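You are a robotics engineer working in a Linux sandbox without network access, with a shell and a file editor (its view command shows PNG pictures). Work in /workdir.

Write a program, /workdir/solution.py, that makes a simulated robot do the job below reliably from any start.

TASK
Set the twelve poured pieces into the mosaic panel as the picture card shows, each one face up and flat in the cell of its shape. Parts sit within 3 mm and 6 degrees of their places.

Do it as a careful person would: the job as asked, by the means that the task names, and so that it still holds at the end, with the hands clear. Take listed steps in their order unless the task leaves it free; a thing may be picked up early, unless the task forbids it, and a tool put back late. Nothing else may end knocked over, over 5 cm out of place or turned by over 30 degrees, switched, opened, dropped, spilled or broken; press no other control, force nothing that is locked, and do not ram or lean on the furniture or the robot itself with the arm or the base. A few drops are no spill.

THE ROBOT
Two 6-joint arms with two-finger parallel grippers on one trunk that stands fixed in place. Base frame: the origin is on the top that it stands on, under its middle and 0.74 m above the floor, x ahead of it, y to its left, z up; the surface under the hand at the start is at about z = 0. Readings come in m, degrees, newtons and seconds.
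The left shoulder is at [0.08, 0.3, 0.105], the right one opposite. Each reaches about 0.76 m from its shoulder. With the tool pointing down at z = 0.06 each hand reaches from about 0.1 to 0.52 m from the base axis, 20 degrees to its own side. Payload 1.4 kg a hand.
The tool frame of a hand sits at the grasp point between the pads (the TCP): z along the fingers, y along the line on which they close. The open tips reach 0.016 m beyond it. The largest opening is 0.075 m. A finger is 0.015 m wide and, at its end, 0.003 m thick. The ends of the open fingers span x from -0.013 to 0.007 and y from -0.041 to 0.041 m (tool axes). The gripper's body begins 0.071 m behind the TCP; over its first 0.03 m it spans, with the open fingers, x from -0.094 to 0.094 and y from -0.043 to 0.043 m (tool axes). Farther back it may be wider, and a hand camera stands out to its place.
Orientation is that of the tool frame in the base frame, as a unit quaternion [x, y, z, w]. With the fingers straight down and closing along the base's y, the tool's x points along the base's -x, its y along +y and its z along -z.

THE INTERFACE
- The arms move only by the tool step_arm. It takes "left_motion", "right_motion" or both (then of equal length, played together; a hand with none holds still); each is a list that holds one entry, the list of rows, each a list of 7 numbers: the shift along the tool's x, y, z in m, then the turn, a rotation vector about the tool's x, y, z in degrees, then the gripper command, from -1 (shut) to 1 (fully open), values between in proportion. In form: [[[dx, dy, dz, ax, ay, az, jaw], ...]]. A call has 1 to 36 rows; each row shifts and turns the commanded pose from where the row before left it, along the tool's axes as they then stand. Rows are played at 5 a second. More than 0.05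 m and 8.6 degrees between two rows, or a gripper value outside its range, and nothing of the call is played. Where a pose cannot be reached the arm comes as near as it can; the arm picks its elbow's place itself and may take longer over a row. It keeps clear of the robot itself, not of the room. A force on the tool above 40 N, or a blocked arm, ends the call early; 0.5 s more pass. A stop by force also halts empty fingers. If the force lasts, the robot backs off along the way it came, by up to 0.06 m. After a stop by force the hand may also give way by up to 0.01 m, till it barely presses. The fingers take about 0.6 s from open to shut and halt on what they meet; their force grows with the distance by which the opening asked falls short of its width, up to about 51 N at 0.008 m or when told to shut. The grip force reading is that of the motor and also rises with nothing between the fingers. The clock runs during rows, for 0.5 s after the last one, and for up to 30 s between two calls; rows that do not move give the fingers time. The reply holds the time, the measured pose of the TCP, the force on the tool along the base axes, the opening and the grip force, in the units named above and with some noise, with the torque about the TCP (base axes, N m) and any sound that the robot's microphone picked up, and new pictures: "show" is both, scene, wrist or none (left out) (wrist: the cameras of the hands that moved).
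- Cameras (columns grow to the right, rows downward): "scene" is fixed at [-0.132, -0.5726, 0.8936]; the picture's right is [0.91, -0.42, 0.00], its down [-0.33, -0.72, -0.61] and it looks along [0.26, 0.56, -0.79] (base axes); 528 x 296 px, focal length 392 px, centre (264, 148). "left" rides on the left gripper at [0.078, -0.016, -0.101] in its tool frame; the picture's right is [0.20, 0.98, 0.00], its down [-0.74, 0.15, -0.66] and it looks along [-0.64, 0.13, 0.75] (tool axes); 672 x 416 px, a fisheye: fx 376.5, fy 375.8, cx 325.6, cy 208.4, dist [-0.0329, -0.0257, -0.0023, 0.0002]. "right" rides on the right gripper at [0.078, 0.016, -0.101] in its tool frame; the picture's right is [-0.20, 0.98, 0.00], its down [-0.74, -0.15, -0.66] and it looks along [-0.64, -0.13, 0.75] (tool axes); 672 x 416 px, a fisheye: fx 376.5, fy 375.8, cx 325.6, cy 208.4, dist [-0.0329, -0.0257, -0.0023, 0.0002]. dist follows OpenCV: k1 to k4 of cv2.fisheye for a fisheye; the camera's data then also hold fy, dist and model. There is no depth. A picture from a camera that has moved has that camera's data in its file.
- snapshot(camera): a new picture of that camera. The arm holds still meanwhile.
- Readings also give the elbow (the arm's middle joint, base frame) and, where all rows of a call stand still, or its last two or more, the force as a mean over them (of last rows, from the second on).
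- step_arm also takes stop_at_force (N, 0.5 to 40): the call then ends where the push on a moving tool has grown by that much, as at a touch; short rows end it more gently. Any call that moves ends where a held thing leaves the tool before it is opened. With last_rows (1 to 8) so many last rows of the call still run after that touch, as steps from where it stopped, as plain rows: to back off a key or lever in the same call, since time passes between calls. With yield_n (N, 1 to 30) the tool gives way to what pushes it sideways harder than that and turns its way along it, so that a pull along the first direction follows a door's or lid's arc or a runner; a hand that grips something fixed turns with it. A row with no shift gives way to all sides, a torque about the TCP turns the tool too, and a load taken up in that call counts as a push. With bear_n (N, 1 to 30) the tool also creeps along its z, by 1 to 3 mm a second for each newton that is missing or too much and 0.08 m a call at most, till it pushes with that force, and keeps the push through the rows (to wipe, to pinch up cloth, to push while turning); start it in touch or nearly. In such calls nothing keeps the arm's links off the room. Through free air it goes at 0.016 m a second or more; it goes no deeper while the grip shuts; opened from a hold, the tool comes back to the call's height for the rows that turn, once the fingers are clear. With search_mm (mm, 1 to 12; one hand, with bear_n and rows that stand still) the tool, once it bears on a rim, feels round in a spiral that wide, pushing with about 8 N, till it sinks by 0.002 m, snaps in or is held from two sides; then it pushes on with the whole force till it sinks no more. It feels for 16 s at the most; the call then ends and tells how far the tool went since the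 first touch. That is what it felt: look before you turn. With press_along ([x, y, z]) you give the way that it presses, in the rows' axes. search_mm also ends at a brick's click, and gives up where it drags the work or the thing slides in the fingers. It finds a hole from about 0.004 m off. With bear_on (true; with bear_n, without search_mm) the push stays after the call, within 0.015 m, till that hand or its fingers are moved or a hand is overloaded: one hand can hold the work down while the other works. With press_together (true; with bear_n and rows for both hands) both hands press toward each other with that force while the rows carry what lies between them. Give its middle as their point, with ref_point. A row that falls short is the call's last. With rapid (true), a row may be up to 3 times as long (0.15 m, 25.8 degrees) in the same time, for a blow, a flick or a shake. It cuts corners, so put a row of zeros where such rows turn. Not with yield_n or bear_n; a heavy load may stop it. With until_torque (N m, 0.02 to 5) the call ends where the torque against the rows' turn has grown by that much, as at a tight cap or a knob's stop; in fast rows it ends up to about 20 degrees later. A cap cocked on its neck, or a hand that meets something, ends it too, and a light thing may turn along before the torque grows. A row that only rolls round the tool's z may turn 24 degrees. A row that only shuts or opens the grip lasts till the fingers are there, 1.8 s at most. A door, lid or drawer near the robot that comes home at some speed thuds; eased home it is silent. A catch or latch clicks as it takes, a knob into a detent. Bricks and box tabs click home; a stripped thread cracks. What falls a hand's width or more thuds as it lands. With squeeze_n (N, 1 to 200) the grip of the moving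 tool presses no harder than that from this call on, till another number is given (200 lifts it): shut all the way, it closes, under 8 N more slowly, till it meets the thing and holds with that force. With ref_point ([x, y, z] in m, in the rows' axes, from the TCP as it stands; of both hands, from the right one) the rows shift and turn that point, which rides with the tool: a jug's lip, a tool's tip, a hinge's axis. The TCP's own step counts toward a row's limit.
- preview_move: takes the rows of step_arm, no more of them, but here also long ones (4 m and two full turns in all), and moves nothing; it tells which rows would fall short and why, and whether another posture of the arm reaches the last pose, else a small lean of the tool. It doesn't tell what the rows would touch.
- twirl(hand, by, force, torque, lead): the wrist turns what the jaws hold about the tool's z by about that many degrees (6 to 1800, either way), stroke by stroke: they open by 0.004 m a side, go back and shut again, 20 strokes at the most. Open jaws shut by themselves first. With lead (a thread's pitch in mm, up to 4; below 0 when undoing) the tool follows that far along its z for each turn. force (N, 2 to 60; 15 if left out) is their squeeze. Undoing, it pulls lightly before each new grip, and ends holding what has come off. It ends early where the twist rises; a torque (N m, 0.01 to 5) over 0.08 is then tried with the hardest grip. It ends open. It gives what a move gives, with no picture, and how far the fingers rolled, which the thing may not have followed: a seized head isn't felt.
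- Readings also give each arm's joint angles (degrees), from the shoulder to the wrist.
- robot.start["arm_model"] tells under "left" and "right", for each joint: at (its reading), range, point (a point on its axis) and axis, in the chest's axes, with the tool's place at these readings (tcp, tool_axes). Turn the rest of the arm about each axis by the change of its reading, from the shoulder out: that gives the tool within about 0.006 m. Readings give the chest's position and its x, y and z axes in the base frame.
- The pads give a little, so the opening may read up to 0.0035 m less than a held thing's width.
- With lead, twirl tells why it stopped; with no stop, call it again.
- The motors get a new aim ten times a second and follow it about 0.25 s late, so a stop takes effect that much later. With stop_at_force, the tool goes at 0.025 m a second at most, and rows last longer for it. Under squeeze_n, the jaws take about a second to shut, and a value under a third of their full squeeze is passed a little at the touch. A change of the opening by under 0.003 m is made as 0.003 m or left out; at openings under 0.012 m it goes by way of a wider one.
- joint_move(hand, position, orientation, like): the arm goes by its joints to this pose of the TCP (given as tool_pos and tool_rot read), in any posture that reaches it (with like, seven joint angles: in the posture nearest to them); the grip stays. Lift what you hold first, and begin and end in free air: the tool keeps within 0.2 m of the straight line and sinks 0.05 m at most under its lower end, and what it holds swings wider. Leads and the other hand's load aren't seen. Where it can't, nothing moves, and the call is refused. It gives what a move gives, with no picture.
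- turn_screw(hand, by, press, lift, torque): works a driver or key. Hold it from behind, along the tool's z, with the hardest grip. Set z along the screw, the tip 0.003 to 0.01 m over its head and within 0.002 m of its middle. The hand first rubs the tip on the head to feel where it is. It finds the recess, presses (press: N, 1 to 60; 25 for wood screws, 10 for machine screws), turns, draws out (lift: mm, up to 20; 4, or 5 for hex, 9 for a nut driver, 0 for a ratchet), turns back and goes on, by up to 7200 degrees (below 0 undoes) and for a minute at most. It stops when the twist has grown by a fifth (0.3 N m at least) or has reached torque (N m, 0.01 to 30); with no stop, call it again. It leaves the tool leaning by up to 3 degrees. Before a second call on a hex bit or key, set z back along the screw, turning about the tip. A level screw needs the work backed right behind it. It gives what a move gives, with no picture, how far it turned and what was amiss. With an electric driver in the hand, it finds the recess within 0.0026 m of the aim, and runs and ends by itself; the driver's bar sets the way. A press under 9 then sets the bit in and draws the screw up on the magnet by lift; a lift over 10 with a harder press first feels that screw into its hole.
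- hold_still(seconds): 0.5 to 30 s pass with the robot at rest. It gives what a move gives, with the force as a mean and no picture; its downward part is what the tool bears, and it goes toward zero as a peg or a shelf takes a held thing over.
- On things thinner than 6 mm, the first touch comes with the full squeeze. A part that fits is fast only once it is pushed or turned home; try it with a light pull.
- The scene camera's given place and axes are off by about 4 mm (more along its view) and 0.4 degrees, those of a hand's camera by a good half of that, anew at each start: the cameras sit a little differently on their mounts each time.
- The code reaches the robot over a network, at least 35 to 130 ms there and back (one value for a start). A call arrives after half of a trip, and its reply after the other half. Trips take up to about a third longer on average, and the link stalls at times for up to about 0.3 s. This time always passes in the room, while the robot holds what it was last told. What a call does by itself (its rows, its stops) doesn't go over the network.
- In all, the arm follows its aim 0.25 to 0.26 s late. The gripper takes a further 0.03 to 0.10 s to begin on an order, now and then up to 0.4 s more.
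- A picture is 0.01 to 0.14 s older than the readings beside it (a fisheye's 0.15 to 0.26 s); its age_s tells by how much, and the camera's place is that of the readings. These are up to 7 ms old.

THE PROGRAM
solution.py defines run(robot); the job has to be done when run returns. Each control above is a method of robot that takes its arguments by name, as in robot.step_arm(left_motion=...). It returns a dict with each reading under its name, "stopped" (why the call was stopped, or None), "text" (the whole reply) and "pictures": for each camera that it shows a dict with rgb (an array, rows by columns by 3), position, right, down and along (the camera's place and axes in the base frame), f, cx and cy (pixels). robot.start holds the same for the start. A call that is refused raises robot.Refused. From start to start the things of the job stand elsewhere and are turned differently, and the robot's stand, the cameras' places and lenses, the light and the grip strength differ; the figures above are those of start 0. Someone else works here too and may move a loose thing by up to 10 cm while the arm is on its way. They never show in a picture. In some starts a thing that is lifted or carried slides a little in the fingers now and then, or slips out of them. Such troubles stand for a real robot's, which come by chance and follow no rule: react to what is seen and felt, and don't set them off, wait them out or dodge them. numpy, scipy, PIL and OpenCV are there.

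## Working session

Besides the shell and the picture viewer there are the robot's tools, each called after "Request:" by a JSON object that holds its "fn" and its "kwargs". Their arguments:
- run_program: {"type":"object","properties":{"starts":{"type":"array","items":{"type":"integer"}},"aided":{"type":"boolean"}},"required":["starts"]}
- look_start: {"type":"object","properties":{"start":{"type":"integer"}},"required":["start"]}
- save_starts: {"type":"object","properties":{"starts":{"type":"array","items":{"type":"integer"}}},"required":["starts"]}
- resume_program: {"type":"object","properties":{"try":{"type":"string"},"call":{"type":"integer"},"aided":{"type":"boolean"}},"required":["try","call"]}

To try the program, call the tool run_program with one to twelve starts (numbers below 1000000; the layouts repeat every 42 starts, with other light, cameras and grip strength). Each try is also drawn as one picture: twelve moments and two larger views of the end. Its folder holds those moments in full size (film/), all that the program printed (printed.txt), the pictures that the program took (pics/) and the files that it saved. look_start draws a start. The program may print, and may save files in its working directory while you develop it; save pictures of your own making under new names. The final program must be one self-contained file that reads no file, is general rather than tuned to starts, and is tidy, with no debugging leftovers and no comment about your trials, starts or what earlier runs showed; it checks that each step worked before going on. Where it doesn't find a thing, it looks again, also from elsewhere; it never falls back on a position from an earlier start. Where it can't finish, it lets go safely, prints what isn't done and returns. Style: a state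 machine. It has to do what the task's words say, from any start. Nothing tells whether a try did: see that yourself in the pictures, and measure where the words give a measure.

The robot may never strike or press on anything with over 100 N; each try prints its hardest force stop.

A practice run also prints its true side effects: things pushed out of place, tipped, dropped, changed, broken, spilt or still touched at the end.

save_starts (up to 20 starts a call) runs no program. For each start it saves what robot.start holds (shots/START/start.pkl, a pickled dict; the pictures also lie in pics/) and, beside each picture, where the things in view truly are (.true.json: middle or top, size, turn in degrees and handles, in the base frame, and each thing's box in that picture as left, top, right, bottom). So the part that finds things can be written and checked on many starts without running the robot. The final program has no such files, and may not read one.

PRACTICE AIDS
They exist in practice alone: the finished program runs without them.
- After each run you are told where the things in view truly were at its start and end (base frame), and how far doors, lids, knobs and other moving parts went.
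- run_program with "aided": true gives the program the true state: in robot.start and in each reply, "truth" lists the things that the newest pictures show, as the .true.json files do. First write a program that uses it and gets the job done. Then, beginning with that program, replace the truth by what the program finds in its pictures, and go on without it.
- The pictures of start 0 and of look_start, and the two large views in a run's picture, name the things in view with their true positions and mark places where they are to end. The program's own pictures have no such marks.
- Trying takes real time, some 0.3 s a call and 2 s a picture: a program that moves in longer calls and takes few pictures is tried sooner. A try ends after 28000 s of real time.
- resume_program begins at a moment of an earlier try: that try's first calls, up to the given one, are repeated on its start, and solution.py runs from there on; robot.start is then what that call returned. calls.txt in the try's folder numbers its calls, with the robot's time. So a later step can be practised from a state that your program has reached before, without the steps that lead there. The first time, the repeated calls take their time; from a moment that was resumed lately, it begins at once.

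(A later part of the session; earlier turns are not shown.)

Request:
{"fn": "run_program", "kwargs": {"starts": [212,213,214,215,216,217,218,219,220,221,222,223], "aided": false}}

```text
start 212: the program ran to its end; ended at 371 s after 146 calls; force stops 0; side effects: none; picture: runs/025_start212/film.png
truly, at the start (base frame, m): mosaic panel middle [0.233, 0.03, 0.011], turned 13.0 degrees; poured mosaic piece middle [0.46, 0.149, 0.008], turned -46.0 degrees; poured mosaic piece middle [0.481, 0.285, 0.008], turned -51.0 degrees; poured mosaic piece middle [0.251, -0.233, 0.008], turned -55.0 degrees; poured mosaic piece middle [0.247, 0.443, 0.008], turned 124.0 degrees; poured mosaic piece middle [0.457, -0.09, 0.008], turned 46.0 degrees; poured mosaic piece middle [0.05, 0.13, 0.008], turned -87.0 degrees; poured mosaic piece middle [0.385, 0.339, 0.008], turned 169.0 degrees; poured mosaic piece middle [0.361, 0.206, 0.008], turned -27.0 degrees; poured mosaic piece middle [0.371, -0.216, 0.008], turned -138.0 degrees; poured mosaic piece middle [0.348, -0.127, 0.008], turned 89.0 degrees; poured mosaic piece middle [0.253, 0.349, 0.008], turned 103.0 degrees; poured mosaic piece middle [0.474, -0.193, 0.008], turned 161.0 degrees; grooved mold wall middle [0.38, -0.42, 0.02], turned -180.0 degrees; grooved mold wall middle [0.38, -0.495, 0.02], turned -180.0 degrees; paint bottle middle [0.64, 0.41, 0.093], turned -100.0 degrees
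truly, at the end (base frame, m): mosaic panel middle [0.233, 0.03, 0.011], turned 13.0 degrees; poured mosaic piece middle [0.172, -0.035, 0.022], turned 14.0 degrees; poured mosaic piece middle [0.214, -0.02, 0.022], turned 13.0 degrees; poured mosaic piece middle [0.264, -0.017, 0.022], turned 13.0 degrees; poured mosaic piece middle [0.313, 0.003, 0.022], turned 12.0 degrees; poured mosaic piece middle [0.162, 0.016, 0.022], turned 13.0 degrees; poured mosaic piece middle [0.215, 0.032, 0.022], turned 14.0 degrees; poured mosaic piece middle [0.263, 0.028, 0.022], turned 13.0 degrees; poured mosaic piece middle [0.303, 0.057, 0.022], turned 13.0 degrees; poured mosaic piece middle [0.144, 0.062, 0.022], turned 13.0 degrees; poured mosaic piece middle [0.19, 0.07, 0.022], turned 13.0 degrees; poured mosaic piece middle [0.244, 0.08, 0.022], turned 13.0 degrees; poured mosaic piece middle [0.29, 0.096, 0.022], turned 13.0 degrees; grooved mold wall middle [0.38, -0.42, 0.02], turned -180.0 degrees; grooved mold wall middle [0.38, -0.495, 0.02], turned -180.0 degrees; mold base plate middle [0.34, -0.72, 0.038], turned -90.0 degrees
All twelve pieces are set.

start 213: the program ran to its end; ended at 369 s after 141 calls; force stops 0; side effects: none; picture: runs/025_start213/film.png
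truly, at the start (base frame, m): mosaic panel middle [0.33, 0.024, 0.011], turned -92.0 degrees; poured mosaic piece middle [0.475, 0.134, 0.008], turned 150.0 degrees; poured mosaic piece middle [0.323, 0.196, 0.008], turned -91.0 degrees; poured mosaic piece middle [0.27, -0.271, 0.008], turned 40.0 degrees; poured mosaic piece middle [0.512, 0.395, 0.008], turned -71.0 degrees; poured mosaic piece middle [0.419, -0.209, 0.008], turned 137.0 degrees; poured mosaic piece middle [0.384, 0.324, 0.008], turned -59.0 degrees; poured mosaic piece middle [0.153, 0.282, 0.008], turned -69.0 degrees; poured mosaic piece middle [0.139, 0.049, 0.008], turned 104.0 degrees; poured mosaic piece middle [0.487, 0.043, 0.008], turned -137.0 degrees; poured mosaic piece middle [0.111, -0.069, 0.008], turned -163.0 degrees; poured mosaic piece middle [0.541, 0.304, 0.008], turned 55.0 degrees; poured mosaic piece middle [0.489, -0.092, 0.008], turned 145.0 degrees; grooved mold wall middle [0.38, -0.42, 0.02], turned -180.0 degrees; grooved mold wall middle [0.38, -0.495, 0.02], turned -180.0 degrees; paint bottle middle [0.64, 0.41, 0.093], turned -100.0 degrees
truly, at the end (base frame, m): mosaic panel middle [0.33, 0.024, 0.011], turned -92.0 degrees; poured mosaic piece middle [0.284, 0.101, 0.022], turned -93.0 degrees; poured mosaic piece middle [0.286, 0.056, 0.022], turned -92.0 degrees; poured mosaic piece middle [0.277, 0.006, 0.022], turned -92.0 degrees; poured mosaic piece middle [0.282, -0.046, 0.022], turned -92.0 degrees; poured mosaic piece middle [0.335, 0.097, 0.022], turned -92.0 degrees; poured mosaic piece middle [0.337, 0.043, 0.022], turned -92.0 degrees; poured mosaic piece middle [0.32, -0.004, 0.022], turned -92.0 degrees; poured mosaic piece middle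 [0.338, -0.05, 0.022], turned -92.0 degrees; poured mosaic piece middle [0.383, 0.101, 0.022], turned -91.0 degrees; poured mosaic piece middle [0.38, 0.055, 0.022], turned -93.0 degrees; poured mosaic piece middle [0.374, 0.001, 0.022], turned -91.0 degrees; poured mosaic piece middle [0.38, -0.047, 0.022], turned -93.0 degrees; grooved mold wall middle [0.38, -0.42, 0.02], turned -180.0 degrees; grooved mold wall middle [0.38, -0.495, 0.02], turned -180.0 degrees; mold base plate middle [0.34, -0.72, 0.038], turned -90.0 degrees
All twelve pieces are set.

start 214: the program ran to its end; ended at 421 s after 167 calls; force stops 0; side effects: none; picture: runs/025_start214/film.png
truly, at the start (base frame, m): mosaic panel middle [0.287, 0.05, 0.011], turned -86.0 degrees; poured mosaic piece middle [0.436, 0.08, 0.008], turned -166.0 degrees; poured mosaic piece middle [0.522, 0.374, 0.008], turned -153.0 degrees; poured mosaic piece middle [0.236, -0.255, 0.008], turned -151.0 degrees; poured mosaic piece middle [0.125, 0.089, 0.008], turned 31.0 degrees; poured mosaic piece middle [0.119, -0.18, 0.008], turned -152.0 degrees; poured mosaic piece middle [0.394, 0.287, 0.008], turned -161.0 degrees; poured mosaic piece middle [0.273, 0.261, 0.008], turned -164.0 degrees; poured mosaic piece middle [0.441, -0.142, 0.008], turned 147.0 degrees; poured mosaic piece middle [0.271, -0.174, 0.008], turned 81.0 degrees; poured mosaic piece middle [0.257, 0.386, 0.008], turned 26.0 degrees; poured mosaic piece middle [0.119, -0.031, 0.008], turned -52.0 degrees; grooved mold wall middle [0.33, -0.37, 0.02], turned -180.0 degrees; grooved mold wall middle [0.33, -0.445, 0.02], turned -180.0 degrees; paint bottle middle [0.59, 0.46, 0.093], turned -100.0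 degrees; picture card middle [0.584, 0.09, 0.133], turned -90.0 degrees
truly, at the end (base frame, m): mosaic panel middle [0.287, 0.05, 0.011], turned -86.0 degrees; poured mosaic piece middle [0.233, 0.122, 0.022], turned -86.0 degrees; poured mosaic piece middle [0.241, 0.078, 0.022], turned -86.0 degrees; poured mosaic piece middle [0.236, 0.027, 0.022], turned -85.0 degrees; poured mosaic piece middle [0.249, -0.025, 0.022], turned -86.0 degrees; poured mosaic piece middle [0.285, 0.122, 0.022], turned -86.0 degrees; poured mosaic piece middle [0.292, 0.069, 0.022], turned -85.0 degrees; poured mosaic piece middle [0.28, 0.021, 0.022], turned -86.0 degrees; poured mosaic piece middle [0.303, -0.022, 0.022], turned -86.0 degrees; poured mosaic piece middle [0.332, 0.134, 0.022], turned -86.0 degrees; poured mosaic piece middle [0.334, 0.086, 0.022], turned -86.0 degrees; poured mosaic piece middle [0.334, 0.032, 0.022], turned -86.0 degrees; poured mosaic piece middle [0.345, -0.015, 0.022], turned -86.0 degrees; grooved mold wall middle [0.33, -0.445, 0.02], turned -180.0 degrees; grooved mold wall middle [0.33, -0.37, 0.02], turned -180.0 degrees; mold base plate middle [0.29, -0.67, 0.038], turned -90.0 degrees
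All twelve pieces are set.

start 215: the program ran to its end; ended at 401 s after 157 calls; force stops 0; side effects: none; picture: runs/025_start215/film.png
truly, at the start (base frame, m): mosaic panel middle [0.332, 0.038, 0.011], turned 88.0 degrees; poured mosaic piece middle [0.477, -0.243, 0.008], turned -3.0 degrees; poured mosaic piece middle [0.483, 0.068, 0.008], turned -114.0 degrees; poured mosaic piece middle [0.342, -0.262, 0.008], turned 80.0 degrees; poured mosaic piece middle [0.172, 0.144, 0.008], turned 0.0 degrees; poured mosaic piece middle [0.166, -0.133, 0.008], turned 85.0 degrees; poured mosaic piece middle [0.316, 0.367, 0.008], turned 6.0 degrees; poured mosaic piece middle [0.406, 0.211, 0.008], turned -65.0 degrees; poured mosaic piece middle [0.588, 0.284, 0.008], turned -72.0 degrees; poured mosaic piece middle [0.491, -0.337, 0.008], turned 48.0 degrees; poured mosaic piece middle [0.364, -0.166, 0.008], turned -33.0 degrees; poured mosaic piece middle [0.496, 0.313, 0.008], turned 33.0 degrees; poured mosaic piece middle [0.169, 0.049, 0.008], turned 116.0 degrees; grooved mold wall middle [0.38, -0.42, 0.02], turned -180.0 degrees; grooved mold wall middle [0.38, -0.495, 0.02], turned -180.0 degrees; paint bottle middle [0.64, 0.41, 0.093], turned -100.0 degrees
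truly, at the end (base frame, m): mosaic panel middle [0.332, 0.038, 0.011], turned 88.0 degrees; poured mosaic piece middle [0.379, -0.038, 0.022], turned 88.0 degrees; poured mosaic piece middle [0.375, 0.006, 0.022], turned 89.0 degrees; poured mosaic piece middle [0.386, 0.055, 0.022], turned 88.0 degrees; poured mosaic piece middle [0.38, 0.108, 0.022], turned 88.0 degrees; poured mosaic piece middle [0.326, -0.034, 0.022], turned 88.0 degrees; poured mosaic piece middle [0.325, 0.02, 0.022], turned 88.0 degrees; poured mosaic piece middle [0.342, 0.066, 0.022], turned 88.0 degrees; poured mosaic piece middle [0.323, 0.111, 0.022], turned 88.0 degrees; poured mosaic piece middle [0.279, -0.038, 0.022], turned 88.0 degrees; poured mosaic piece middle [0.282, 0.006, 0.022], turned 88.0 degrees; poured mosaic piece middle [0.287, 0.062, 0.022], turned 88.0 degrees; poured mosaic piece middle [0.282, 0.109, 0.022], turned 88.0 degrees; grooved mold wall middle [0.38, -0.42, 0.02], turned -180.0 degrees; grooved mold wall middle [0.38, -0.495, 0.02], turned -180.0 degrees; mold base plate middle [0.34, -0.72, 0.038], turned -90.0 degrees
All twelve pieces are set.

start 216: the program ran to its end; ended at 411 s after 153 calls; force stops 0; side effects: none; picture: runs/025_start216/film.png
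truly, at the start (base frame, m): mosaic panel middle [0.334, 0.045, 0.011], turned -90.0 degrees; poured mosaic piece middle [0.477, 0.107, 0.008], turned 129.0 degrees; poured mosaic piece middle [0.395, 0.238, 0.008], turned 169.0 degrees; poured mosaic piece middle [0.375, -0.26, 0.008], turned -149.0 degrees; poured mosaic piece middle [0.249, 0.369, 0.008], turned -77.0 degrees; poured mosaic piece middle [0.138, 0.034, 0.008], turned 57.0 degrees; poured mosaic piece middle [0.229, 0.257, 0.008], turned -155.0 degrees; poured mosaic piece middle [0.413, 0.454, 0.008], turned -169.0 degrees; poured mosaic piece middle [0.173, 0.144, 0.008], turned 52.0 degrees; poured mosaic piece middle [0.256, -0.168, 0.008], turned 73.0 degrees; poured mosaic piece middle [0.179, -0.245, 0.008], turned -75.0 degrees; poured mosaic piece middle [0.424, 0.341, 0.008], turned -147.0 degrees; poured mosaic piece middle [0.435, -0.127, 0.008], turned 50.0 degrees; grooved mold wall middle [0.38, -0.42, 0.02], turned -180.0 degrees; grooved mold wall middle [0.38, -0.495, 0.02], turned -180.0 degrees; paint bottle middle [0.64, 0.41, 0.093], turned -100.0 degrees
truly, at the end (base frame, m): mosaic panel middle [0.334, 0.045, 0.011], turned -90.0 degrees; poured mosaic piece middle [0.285, 0.121, 0.022], turned -90.0 degrees; poured mosaic piece middle [0.29, 0.076, 0.022], turned -91.0 degrees; poured mosaic piece middle [0.281, 0.026, 0.022], turned -90.0 degrees; poured mosaic piece middle [0.289, -0.026, 0.022], turned -91.0 degrees; poured mosaic piece middle [0.339, 0.118, 0.022], turned -90.0 degrees; poured mosaic piece middle [0.34, 0.064, 0.022], turned -91.0 degrees; poured mosaic piece middle [0.325, 0.017, 0.022], turned -90.0 degrees; poured mosaic piece middle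 [0.344, -0.028, 0.022], turned -90.0 degrees; poured mosaic piece middle [0.386, 0.124, 0.022], turned -92.0 degrees; poured mosaic piece middle [0.383, 0.078, 0.022], turned -90.0 degrees; poured mosaic piece middle [0.379, 0.023, 0.022], turned -91.0 degrees; poured mosaic piece middle [0.387, -0.024, 0.022], turned -91.0 degrees; grooved mold wall middle [0.38, -0.42, 0.02], turned -180.0 degrees; grooved mold wall middle [0.38, -0.495, 0.02], turned -180.0 degrees; mold base plate middle [0.34, -0.72, 0.038], turned -90.0 degrees
All twelve pieces are set.

start 217: the program ran to its end; ended at 452 s after 174 calls; force stops 0; side effects: none; picture: runs/025_start217/film.png
truly, at the start (base frame, m): mosaic panel middle [0.35, 0.09, 0.011], turned -90.0 degrees; poured mosaic piece middle [0.405, -0.089, 0.008], turned 30.0 degrees; poured mosaic piece middle [0.344, 0.366, 0.008], turned -83.0 degrees; poured mosaic piece middle [0.254, -0.232, 0.008], turned -104.0 degrees; poured mosaic piece middle [0.411, 0.266, 0.008], turned 7.0 degrees; poured mosaic piece middle [0.283, -0.13, 0.008], turned -152.0 degrees; poured mosaic piece middle [0.141, 0.119, 0.008], turned -51.0 degrees; poured mosaic piece middle [0.273, 0.503, 0.008], turned -131.0 degrees; poured mosaic piece middle [0.169, 0.369, 0.008], turned -78.0 degrees; poured mosaic piece middle [0.601, -0.203, 0.008], turned 52.0 degrees; poured mosaic piece middle [0.174, 0.009, 0.008], turned -1.0 degrees; poured mosaic piece middle [0.263, 0.26, 0.008], turned -13.0 degrees; poured mosaic piece middle [0.48, -0.161, 0.008], turned -78.0 degrees; grooved mold wall middle [0.38, -0.37, 0.02], turned -180.0 degrees; grooved mold wall middle [0.38, -0.445, 0.02], turned -180.0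 degrees; picture card middle [0.59, 0.128, 0.133], turned -88.0 degrees
truly, at the end (base frame, m): mosaic panel middle [0.35, 0.09, 0.011], turned -90.0 degrees; poured mosaic piece middle [0.301, 0.165, 0.022], turned -91.0 degrees; poured mosaic piece middle [0.305, 0.12, 0.022], turned -90.0 degrees; poured mosaic piece middle [0.297, 0.071, 0.022], turned -90.0 degrees; poured mosaic piece middle [0.305, 0.018, 0.022], turned -90.0 degrees; poured mosaic piece middle [0.352, 0.163, 0.022], turned -91.0 degrees; poured mosaic piece middle [0.356, 0.108, 0.022], turned -91.0 degrees; poured mosaic piece middle [0.34, 0.062, 0.022], turned -90.0 degrees; poured mosaic piece middle [0.36, 0.017, 0.022], turned -90.0 degrees; poured mosaic piece middle [0.401, 0.17, 0.022], turned -89.0 degrees; poured mosaic piece middle [0.398, 0.122, 0.022], turned -89.0 degrees; poured mosaic piece middle [0.396, 0.068, 0.022], turned -90.0 degrees; poured mosaic piece middle [0.402, 0.021, 0.022], turned -91.0 degrees; grooved mold wall middle [0.38, -0.445, 0.02], turned -180.0 degrees; grooved mold wall middle [0.38, -0.37, 0.02], turned -180.0 degrees; mold base plate middle [0.34, -0.67, 0.038], turned -90.0 degrees
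All twelve pieces are set.

start 218: the program ran to its end; ended at 405 s after 158 calls; force stops 0; side effects: none; picture: runs/025_start218/film.png
truly, at the start (base frame, m): mosaic panel middle [0.317, 0.005, 0.011], turned -15.0 degrees; poured mosaic piece middle [0.298, -0.359, 0.008], turned 106.0 degrees; poured mosaic piece middle [0.595, 0.222, 0.008], turned 65.0 degrees; poured mosaic piece middle [0.488, -0.45, 0.008], turned -163.0 degrees; poured mosaic piece middle [0.37, 0.329, 0.008], turned -15.0 degrees; poured mosaic piece middle [0.193, -0.155, 0.008], turned 80.0 degrees; poured mosaic piece middle [0.133, 0.183, 0.008], turned 177.0 degrees; poured mosaic piece middle [0.463, 0.325, 0.008], turned -77.0 degrees; poured mosaic piece middle [0.396, 0.186, 0.008], turned -157.0 degrees; poured mosaic piece middle [0.316, -0.271, 0.008], turned -107.0 degrees; poured mosaic piece middle [0.279, -0.183, 0.008], turned 117.0 degrees; poured mosaic piece middle [0.249, 0.17, 0.008], turned -1.0 degrees; poured mosaic piece middle [0.395, -0.175, 0.008], turned -152.0 degrees; paint bottle middle [0.64, 0.31, 0.093], turned -100.0 degrees; grooved mold wall middle [0.38, -0.52, 0.02], turned -180.0 degrees; paint bottle middle [0.67, 0.39, 0.093], turned -80.0 degrees
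truly, at the end (base frame, m): mosaic panel middle [0.317, 0.005, 0.011], turned -15.0 degrees; poured mosaic piece middle [0.232, -0.024, 0.022], turned -14.0 degrees; poured mosaic piece middle [0.277, -0.031, 0.022], turned -15.0 degrees; poured mosaic piece middle [0.323, -0.052, 0.022], turned -15.0 degrees; poured mosaic piece middle [0.375, -0.058, 0.022], turned -15.0 degrees; poured mosaic piece middle [0.248, 0.025, 0.022], turned -16.0 degrees; poured mosaic piece middle [0.301, 0.014, 0.022], turned -15.0 degrees; poured mosaic piece middle [0.342, -0.011, 0.022], turned -15.0 degrees; poured mosaic piece middle [0.392, -0.003, 0.022], turned -15.0 degrees; poured mosaic piece middle [0.253, 0.074, 0.022], turned -15.0 degrees; poured mosaic piece middle [0.297, 0.06, 0.022], turned -15.0 degrees; poured mosaic piece middle [0.35, 0.043, 0.022], turned -14.0 degrees; poured mosaic piece middle [0.397, 0.038, 0.022], turned -16.0 degrees; grooved mold wall middle [0.38, -0.52, 0.02], turned -180.0 degrees; grooved mold wall middle [0.38, -0.595, 0.02], turned -180.0 degrees; paint bottle middle [0.64, 0.31, 0.093], turned -100.0 degrees
All twelve pieces are set.

start 219: the program ran to its end; ended at 422 s after 162 calls; force stops 0; side effects: none; picture: runs/025_start219/film.png
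truly, at the start (base frame, m): mosaic panel middle [0.359, -0.017, 0.011], turned -2.0 degrees; poured mosaic piece middle [0.314, -0.215, 0.008], turned 155.0 degrees; poured mosaic piece middle [0.38, 0.16, 0.008], turned 176.0 degrees; poured mosaic piece middle [0.279, -0.385, 0.008], turned 51.0 degrees; poured mosaic piece middle [0.272, 0.147, 0.008], turned 129.0 degrees; poured mosaic piece middle [0.383, -0.292, 0.008], turned -88.0 degrees; poured mosaic piece middle [0.458, 0.278, 0.008], turned -8.0 degrees; poured mosaic piece middle [0.462, 0.154, 0.008], turned 176.0 degrees; poured mosaic piece middle [0.073, 0.104, 0.008], turned 143.0 degrees; poured mosaic piece middle [0.626, -0.338, 0.008], turned -26.0 degrees; poured mosaic piece middle [0.151, -0.189, 0.008], turned -109.0 degrees; poured mosaic piece middle [0.296, 0.264, 0.008], turned -133.0 degrees; poured mosaic piece middle [0.431, -0.169, 0.008], turned -73.0 degrees; paint bottle middle [0.64, 0.31, 0.093], turned -100.0 degrees; grooved mold wall middle [0.38, -0.52, 0.02], turned -180.0 degrees; paint bottle middle [0.67, 0.39, 0.093], turned -80.0 degrees
truly, at the end (base frame, m): mosaic panel middle [0.359, -0.017, 0.011], turned -2.0 degrees; poured mosaic piece middle [0.283, -0.064, 0.022], turned -2.0 degrees; poured mosaic piece middle [0.328, -0.06, 0.022], turned -2.0 degrees; poured mosaic piece middle [0.377, -0.07, 0.022], turned -2.0 degrees; poured mosaic piece middle [0.429, -0.064, 0.022], turned -2.0 degrees; poured mosaic piece middle [0.286, -0.012, 0.022], turned -2.0 degrees; poured mosaic piece middle [0.341, -0.011, 0.022], turned -1.0 degrees; poured mosaic piece middle [0.387, -0.027, 0.022], turned -2.0 degrees; poured mosaic piece middle [0.433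, -0.009, 0.022], turned -1.0 degrees; poured mosaic piece middle [0.282, 0.035, 0.022], turned -2.0 degrees; poured mosaic piece middle [0.328, 0.032, 0.022], turned -2.0 degrees; poured mosaic piece middle [0.383, 0.028, 0.022], turned -2.0 degrees; poured mosaic piece middle [0.431, 0.033, 0.022], turned -2.0 degrees; grooved mold wall middle [0.38, -0.52, 0.02], turned -180.0 degrees; grooved mold wall middle [0.38, -0.595, 0.02], turned -180.0 degrees; paint bottle middle [0.64, 0.31, 0.093], turned -100.0 degrees
All twelve pieces are set.

start 220: the program ran to its end; ended at 463 s after 166 calls; force stops 0; side effects: none; picture: runs/025_start220/film.png
truly, at the start (base frame, m): mosaic panel middle [0.313, 0.089, 0.011], turned -92.0 degrees; poured mosaic piece middle [0.222, -0.09, 0.008], turned -173.0 degrees; poured mosaic piece middle [0.451, 0.44, 0.008], turned 167.0 degrees; poured mosaic piece middle [0.184, -0.179, 0.008], turned -45.0 degrees; poured mosaic piece middle [0.348, 0.254, 0.008], turned -5.0 degrees; poured mosaic piece middle [0.022, -0.129, 0.008], turned 142.0 degrees; poured mosaic piece middle [0.216, 0.378, 0.008], turned -3.0 degrees; poured mosaic piece middle [0.206, 0.483, 0.008], turned -114.0 degrees; poured mosaic piece middle [0.17, 0.145, 0.008], turned -174.0 degrees; poured mosaic piece middle [0.398, -0.244, 0.008], turned -133.0 degrees; poured mosaic piece middle [0.418, -0.157, 0.008], turned 130.0 degrees; poured mosaic piece middle [0.362, 0.367, 0.008], turned -8.0 degrees; poured mosaic piece middle [0.311, -0.277, 0.008], turned -178.0 degrees; grooved mold wall middle [0.33, -0.37, 0.02], turned -180.0 degrees; grooved mold wall middle [0.33, -0.445, 0.02], turned -180.0 degrees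; paint bottle middle [0.59, 0.46, 0.093], turned -100.0 degrees
truly, at the end (base frame, m): mosaic panel middle [0.313, 0.089, 0.011], turned -92.0 degrees; poured mosaic piece middle [0.267, 0.165, 0.022], turned -92.0 degrees; poured mosaic piece middle [0.269, 0.121, 0.022], turned -92.0 degrees; poured mosaic piece middle [0.259, 0.072, 0.022], turned -92.0 degrees; poured mosaic piece middle [0.265, 0.019, 0.022], turned -92.0 degrees; poured mosaic piece middle [0.319, 0.161, 0.022], turned -92.0 degrees; poured mosaic piece middle [0.32, 0.107, 0.022], turned -93.0 degrees; poured mosaic piece middle [0.303, 0.061, 0.022], turned -92.0 degrees; poured mosaic piece middle [0.321, 0.014, 0.022], turned -92.0 degrees; poured mosaic piece middle [0.367, 0.166, 0.022], turned -92.0 degrees; poured mosaic piece middle [0.364, 0.12, 0.022], turned -92.0 degrees; poured mosaic piece middle [0.358, 0.066, 0.022], turned -92.0 degrees; poured mosaic piece middle [0.363, 0.018, 0.022], turned -93.0 degrees; grooved mold wall middle [0.33, -0.445, 0.02], turned -180.0 degrees; grooved mold wall middle [0.33, -0.37, 0.02], turned -180.0 degrees; round mold core middle [0.42, -0.59, 0.009], turned -90.0 degrees
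All twelve pieces are set.

start 221: the program ran to its end; ended at 475 s after 189 calls; force stops 0; side effects: none; picture: runs/025_start221/film.png
truly, at the start (base frame, m): mosaic panel middle [0.35, 0.14, 0.011], turned -90.0 degrees; poured mosaic piece middle [0.284, -0.224, 0.008], turned 143.0 degrees; poured mosaic piece middle [0.522, 0.4, 0.008], turned -117.0 degrees; poured mosaic piece middle [0.428, -0.235, 0.008], turned -170.0 degrees; poured mosaic piece middle [0.327, 0.421, 0.008], turned -149.0 degrees; poured mosaic piece middle [0.36, -0.059, 0.008], turned -94.0 degrees; poured mosaic piece middle [0.162, 0.172, 0.008], turned -153.0 degrees; poured mosaic piece middle [0.28, 0.33, 0.008], turned 21.0 degrees; poured mosaic piece middle [0.486, 0.181, 0.008], turned 159.0 degrees; poured mosaic piece middle [0.29, -0.133, 0.008], turned 74.0 degrees; poured mosaic piece middle [0.476, -0.1, 0.008], turned -32.0 degrees; poured mosaic piece middle [0.149, 0.472, 0.008], turned 43.0 degrees; poured mosaic piece middle [0.172, 0.039, 0.008], turned 2.0 degrees; grooved mold wall middle [0.38, -0.32, 0.02], turned -180.0 degrees; grooved mold wall middle [0.38, -0.395, 0.02], turned -180.0 degrees; round mold core middle [0.47, -0.54, 0.009], turned -90.0 degrees
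truly, at the end (base frame, m): mosaic panel middle [0.35, 0.14, 0.011], turned -90.0 degrees; poured mosaic piece middle [0.302, 0.215, 0.022], turned -90.0 degrees; poured mosaic piece middle [0.305, 0.171, 0.022], turned -90.0 degrees; poured mosaic piece middle [0.297, 0.12, 0.022], turned -90.0 degrees; poured mosaic piece middle [0.305, 0.068, 0.022], turned -89.0 degrees; poured mosaic piece middle [0.352, 0.212, 0.022], turned -90.0 degrees; poured mosaic piece middle [0.355, 0.159, 0.022], turned -90.0 degrees; poured mosaic piece middle [0.341, 0.112, 0.022], turned -90.0 degrees; poured mosaic piece middle [0.361, 0.067, 0.022], turned -90.0 degrees; poured mosaic piece middle [0.4, 0.219, 0.022], turned -90.0 degrees; poured mosaic piece middle [0.399, 0.172, 0.022], turned -90.0 degrees; poured mosaic piece middle [0.395, 0.118, 0.022], turned -90.0 degrees; poured mosaic piece middle [0.402, 0.071, 0.022], turned -91.0 degrees; grooved mold wall middle [0.38, -0.395, 0.02], turned -180.0 degrees; grooved mold wall middle [0.38, -0.32, 0.02], turned -180.0 degrees; mold base plate middle [0.34, -0.62, 0.038], turned -90.0 degrees
All twelve pieces are set.

start 222: the program ran to its end; ended at 508 s after 201 calls; force stops 0; side effects: none; picture: runs/025_start222/film.png
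truly, at the start (base frame, m): mosaic panel middle [0.35, 0.04, 0.011], turned -90.0 degrees; poured mosaic piece middle [0.197, -0.058, 0.008], turned -7.0 degrees; poured mosaic piece middle [0.468, 0.218, 0.008], turned -93.0 degrees; poured mosaic piece middle [0.364, -0.157, 0.008], turned 37.0 degrees; poured mosaic piece middle [0.385, 0.237, 0.008], turned 98.0 degrees; poured mosaic piece middle [0.22, -0.168, 0.008], turned -40.0 degrees; poured mosaic piece middle [0.55, 0.375, 0.008], turned -21.0 degrees; poured mosaic piece middle [0.448, 0.322, 0.008], turned 29.0 degrees; poured mosaic piece middle [0.14, 0.138, 0.008], turned -88.0 degrees; poured mosaic piece middle [0.329, -0.263, 0.008], turned 5.0 degrees; poured mosaic piece middle [0.252, -0.317, 0.008], turned -8.0 degrees; poured mosaic piece middle [0.155, 0.308, 0.008], turned 71.0 degrees; poured mosaic piece middle [0.475, 0.027, 0.008], turned 88.0 degrees; grooved mold wall middle [0.38, -0.42, 0.02], turned -180.0 degrees; grooved mold wall middle [0.38, -0.495, 0.02], turned -180.0 degrees; paint bottle middle [0.64, 0.41, 0.093], turned -100.0 degrees
truly, at the end (base frame, m): mosaic panel middle [0.35, 0.04, 0.011], turned -90.0 degrees; poured mosaic piece middle [0.301, 0.114, 0.022], turned -90.0 degrees; poured mosaic piece middle [0.305, 0.07, 0.022], turned -90.0 degrees; poured mosaic piece middle [0.297, 0.02, 0.022], turned -90.0 degrees; poured mosaic piece middle [0.305, -0.031, 0.022], turned -90.0 degrees; poured mosaic piece middle [0.353, 0.112, 0.022], turned -90.0 degrees; poured mosaic piece middle [0.355, 0.059, 0.022], turned -90.0 degrees; poured mosaic piece middle [0.341, 0.012, 0.022], turned -90.0 degrees; poured mosaic piece middle [0.36, -0.034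, 0.022], turned -89.0 degrees; poured mosaic piece middle [0.401, 0.119, 0.022], turned -90.0 degrees; poured mosaic piece middle [0.399, 0.073, 0.022], turned -90.0 degrees; poured mosaic piece middle [0.396, 0.018, 0.022], turned -91.0 degrees; poured mosaic piece middle [0.402, -0.029, 0.022], turned -90.0 degrees; grooved mold wall middle [0.38, -0.42, 0.02], turned -180.0 degrees; grooved mold wall middle [0.38, -0.495, 0.02], turned -180.0 degrees; mold base plate middle [0.34, -0.72, 0.038], turned -90.0 degrees
All twelve pieces are set.

start 223: the program ran to its end; ended at 388 s after 155 calls; force stops 0; side effects: none; picture: runs/025_start223/film.png
truly, at the start (base frame, m): mosaic panel middle [0.345, 0.005, 0.011], turned -84.0 degrees; poured mosaic piece middle [0.22, 0.174, 0.008], turned -177.0 degrees; poured mosaic piece middle [0.54, 0.397, 0.008], turned 3.0 degrees; poured mosaic piece middle [0.493, -0.161, 0.008], turned 80.0 degrees; poured mosaic piece middle [0.344, 0.23, 0.008], turned -89.0 degrees; poured mosaic piece middle [0.287, -0.248, 0.008], turned -27.0 degrees; poured mosaic piece middle [0.211, 0.383, 0.008], turned -52.0 degrees; poured mosaic piece middle [0.43, 0.232, 0.008], turned 165.0 degrees; poured mosaic piece middle [0.114, 0.067, 0.008], turned -170.0 degrees; poured mosaic piece middle [0.156, -0.05, 0.008], turned 142.0 degrees; poured mosaic piece middle [0.419, -0.327, 0.008], turned -51.0 degrees; poured mosaic piece middle [0.324, 0.4, 0.008], turned -114.0 degrees; poured mosaic piece middle [0.493, 0.006, 0.008], turned 103.0 degrees; grooved mold wall middle [0.38, -0.42, 0.02], turned -180.0 degrees; grooved mold wall middle [0.38, -0.495, 0.02], turned -180.0 degrees; paint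 bottle middle [0.64, 0.41, 0.093], turned -100.0 degrees
truly, at the end (base frame, m): mosaic panel middle [0.345, 0.005, 0.011], turned -84.0 degrees; poured mosaic piece middle [0.288, 0.075, 0.022], turned -84.0 degrees; poured mosaic piece middle [0.298, 0.031, 0.022], turned -84.0 degrees; poured mosaic piece middle [0.294, -0.021, 0.022], turned -84.0 degrees; poured mosaic piece middle [0.309, -0.071, 0.022], turned -84.0 degrees; poured mosaic piece middle [0.34, 0.076, 0.022], turned -84.0 degrees; poured mosaic piece middle [0.35, 0.023, 0.022], turned -84.0 degrees; poured mosaic piece middle [0.339, -0.024, 0.022], turned -84.0 degrees; poured mosaic piece middle [0.364, -0.068, 0.022], turned -84.0 degrees; poured mosaic piece middle [0.387, 0.089, 0.022], turned -85.0 degrees; poured mosaic piece middle [0.391, 0.042, 0.022], turned -84.0 degrees; poured mosaic piece middle [0.393, -0.013, 0.022], turned -84.0 degrees; poured mosaic piece middle [0.404, -0.059, 0.022], turned -84.0 degrees; grooved mold wall middle [0.38, -0.42, 0.02], turned -180.0 degrees; grooved mold wall middle [0.38, -0.495, 0.02], turned -180.0 degrees; mold base plate middle [0.34, -0.72, 0.038], turned -90.0 degrees
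All twelve pieces are set.
```

```bash
cd /workdir; cat dev/verify.py; python dev/verify.py <<EOF
212 233 30 13; 172 -35 22 14; 214 -20 22 13; 264 -17 22 13; 313 3 22 12; 162 16 22 13; 215 32 22 14; 263 28 22 13; 303 57 22 13; 144 62 22 13; 190 70 22 13; 244 80 22 13; 290 96 22 13
213 330 24 -92; 284 101 22 -93; 286 56 22 -92; 277 6 22 -92; 282 -46 22 -92; 335 97 22 -92; 337 43 22 -92; 320 -4 22 -92; 338 -50 22 -92; 383 101 22 -91; 380 55 22 -93; 374 1 22 -91; 380 -47 22 -93
214 287 50 -86; 233 122 22 -86; 241 78 22 -86; 236 27 22 -85; 249 -25 22 -86; 285 122 22 -86; 292 69 22 -85; 280 21 22 -86; 303 -22 22 -86; 332 134 22 -86; 334 86 22 -86; 334 32 22 -86; 345 -15 22 -86
215 332 38 88; 379 -38 22 88; 375 6 22 89; 386 55 22 88; 380 108 22 88; 326 -34 22 88; 325 20 22 88; 342 66 22 88; 323 111 22 88; 279 -38 22 88; 282 6 22 88; 287 62 22 88; 282 109 22 88
216 334 45 -90; 285 121 22 -90; 290 76 22 -91; 281 26 22 -90; 289 -26 22 -91; 339 118 22 -90; 340 64 22 -91; 325 17 22 -90; 344 -28 22 -90; 386 124 22 -92; 383 78 22 -90; 379 23 22 -91; 387 -24 22 -91
217 350 90 -90; 301 165 22 -91; 305 120 22 -90; 297 71 22 -90; 305 18 22 -90; 352 163 22 -91; 356 108 22 -91; 340 62 22 -90; 360 17 22 -90; 401 170 22 -89; 398 122 22 -89; 396 68 22 -90; 402 21 22 -91
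218 317 5 -15; 232 -24 22 -14; 277 -31 22 -15; 323 -52 22 -15; 375 -58 22 -15; 248 25 22 -16; 301 14 22 -15; 342 -11 22 -15; 392 -3 22 -15; 253 74 22 -15; 297 60 22 -15; 350 43 22 -14; 397 38 22 -16
219 359 -17 -2; 283 -64 22 -2; 328 -60 22 -2; 377 -70 22 -2; 429 -64 22 -2; 286 -12 22 -2; 341 -11 22 -1; 387 -27 22 -2; 433 -9 22 -1; 282 35 22 -2; 328 32 22 -2; 383 28 22 -2; 431 33 22 -2
220 313 89 -92; 267 165 22 -92; 269 121 22 -92; 259 72 22 -92; 265 19 22 -92; 319 161 22 -92; 320 107 22 -93; 303 61 22 -92; 321 14 22 -92; 367 166 22 -92; 364 120 22 -92; 358 66 22 -92; 363 18 22 -93
221 350 140 -90; 302 215 22 -90; 305 171 22 -90; 297 120 22 -90; 305 68 22 -89; 352 212 22 -90; 355 159 22 -90; 341 112 22 -90; 361 67 22 -90; 400 219 22 -90; 399 172 22 -90; 395 118 22 -90; 402 71 22 -91
222 350 40 -90; 301 114 22 -90; 305 70 22 -90; 297 20 22 -90; 305 -31 22 -90; 353 112 22 -90; 355 59 22 -90; 341 12 22 -90; 360 -34 22 -89; 401 119 22 -90; 399 73 22 -90; 396 18 22 -91; 402 -29 22 -90
223 345 5 -84; 288 75 22 -84; 298 31 22 -84; 294 -21 22 -84; 309 -71 22 -84; 340 76 22 -84; 350 23 22 -84; 339 -24 22 -84; 364 -68 22 -84; 387 89 22 -85; 391 42 22 -84; 393 -13 22 -84; 404 -59 22 -84
EOF
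for s in $(seq 212 223); do echo "== $s"; cat runs/025_start$s/printed.txt | head -5; grep -i -c 'left the tool\|slip\|thud\|stopped' runs/025_start$s/calls.txt; done; head -20 runs/025_start222/calls.txt
```

```text
"""verify.py < table: one line a start: number, panel x y yaw, then x y z yaw of twelve pieces (mm, degrees)."""
import sys
sys.path.insert(0, "/workdir/dev")
from lib import *
mids = np.array([(s.outline.corners.min(0) + s.outline.corners.max(0)) / 2 + s.seat[:2, 3] for s in SHAPES])
for line in sys.stdin:
    v = np.array(line.replace(";", " ").split(), float)
    P, pieces = lying(*v[1:3] * MM, v[3] * DEG), v[4:].reshape(-1, 4)
    local = moved(inverse(P), pieces[:, :3] * MM)[:, :2]
    d = length(local[:, None] - mids)
    print(int(v[0]), "pieces", len(pieces), "cells", len(set(d.argmin(1))), "worst %.1f mm" % (d.min(1).max() / MM),
          "%.0f deg" % np.abs((pieces[:, 3] - v[3] + 180) % 360 - 180).max(), "z", set(pieces[:, 2].tolist()))
212 pieces 12 cells 12 worst 1.4 mm 1 deg z {22.0}
213 pieces 12 cells 12 worst 1.2 mm 1 deg z {22.0}
214 pieces 12 cells 12 worst 1.7 mm 1 deg z {22.0}
215 pieces 12 cells 12 worst 1.2 mm 1 deg z {22.0}
216 pieces 12 cells 12 worst 2.0 mm 2 deg z {22.0}
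217 pieces 12 cells 12 worst 1.2 mm 1 deg z {22.0}
218 pieces 12 cells 12 worst 1.7 mm 1 deg z {22.0}
219 pieces 12 cells 12 worst 1.4 mm 1 deg z {22.0}
220 pieces 12 cells 12 worst 1.2 mm 1 deg z {22.0}
221 pieces 12 cells 12 worst 1.4 mm 1 deg z {22.0}
222 pieces 12 cells 12 worst 1.4 mm 1 deg z {22.0}
223 pieces 12 cells 12 worst 1.4 mm 1 deg z {22.0}
== 212
All twelve pieces are set.
0
== 213
All twelve pieces are set.
0
== 214
All twelve pieces are set.
0
== 215
All twelve pieces are set.
0
== 216
All twelve pieces are set.
0
== 217
All twelve pieces are set.
0
== 218
All twelve pieces are set.
0
== 219
All twelve pieces are set.
0
== 220
All twelve pieces are set.
0
== 221
All twelve pieces are set.
0
== 222
All twelve pieces are set.
0
== 223
All twelve pieces are set.
0
1 1.2 s joint_move
2 2.3 s joint_move
3 4.2 s step_arm
4 7.8 s step_arm
5 9.0 s step_arm
6 11.2 s step_arm
7 13.2 s step_arm
8 19.4 s step_arm
9 21.6 s step_arm
10 23.8 s step_arm
11 29.6 s step_arm
12 33.4 s step_arm
13 34.6 s step_arm
14 36.8 s step_arm
15 38.5 s step_arm
16 44.5 s step_arm
17 46.8 s step_arm
18 48.9 s step_arm
19 59.9 s preview_move
20 66.8 s step_arm
```

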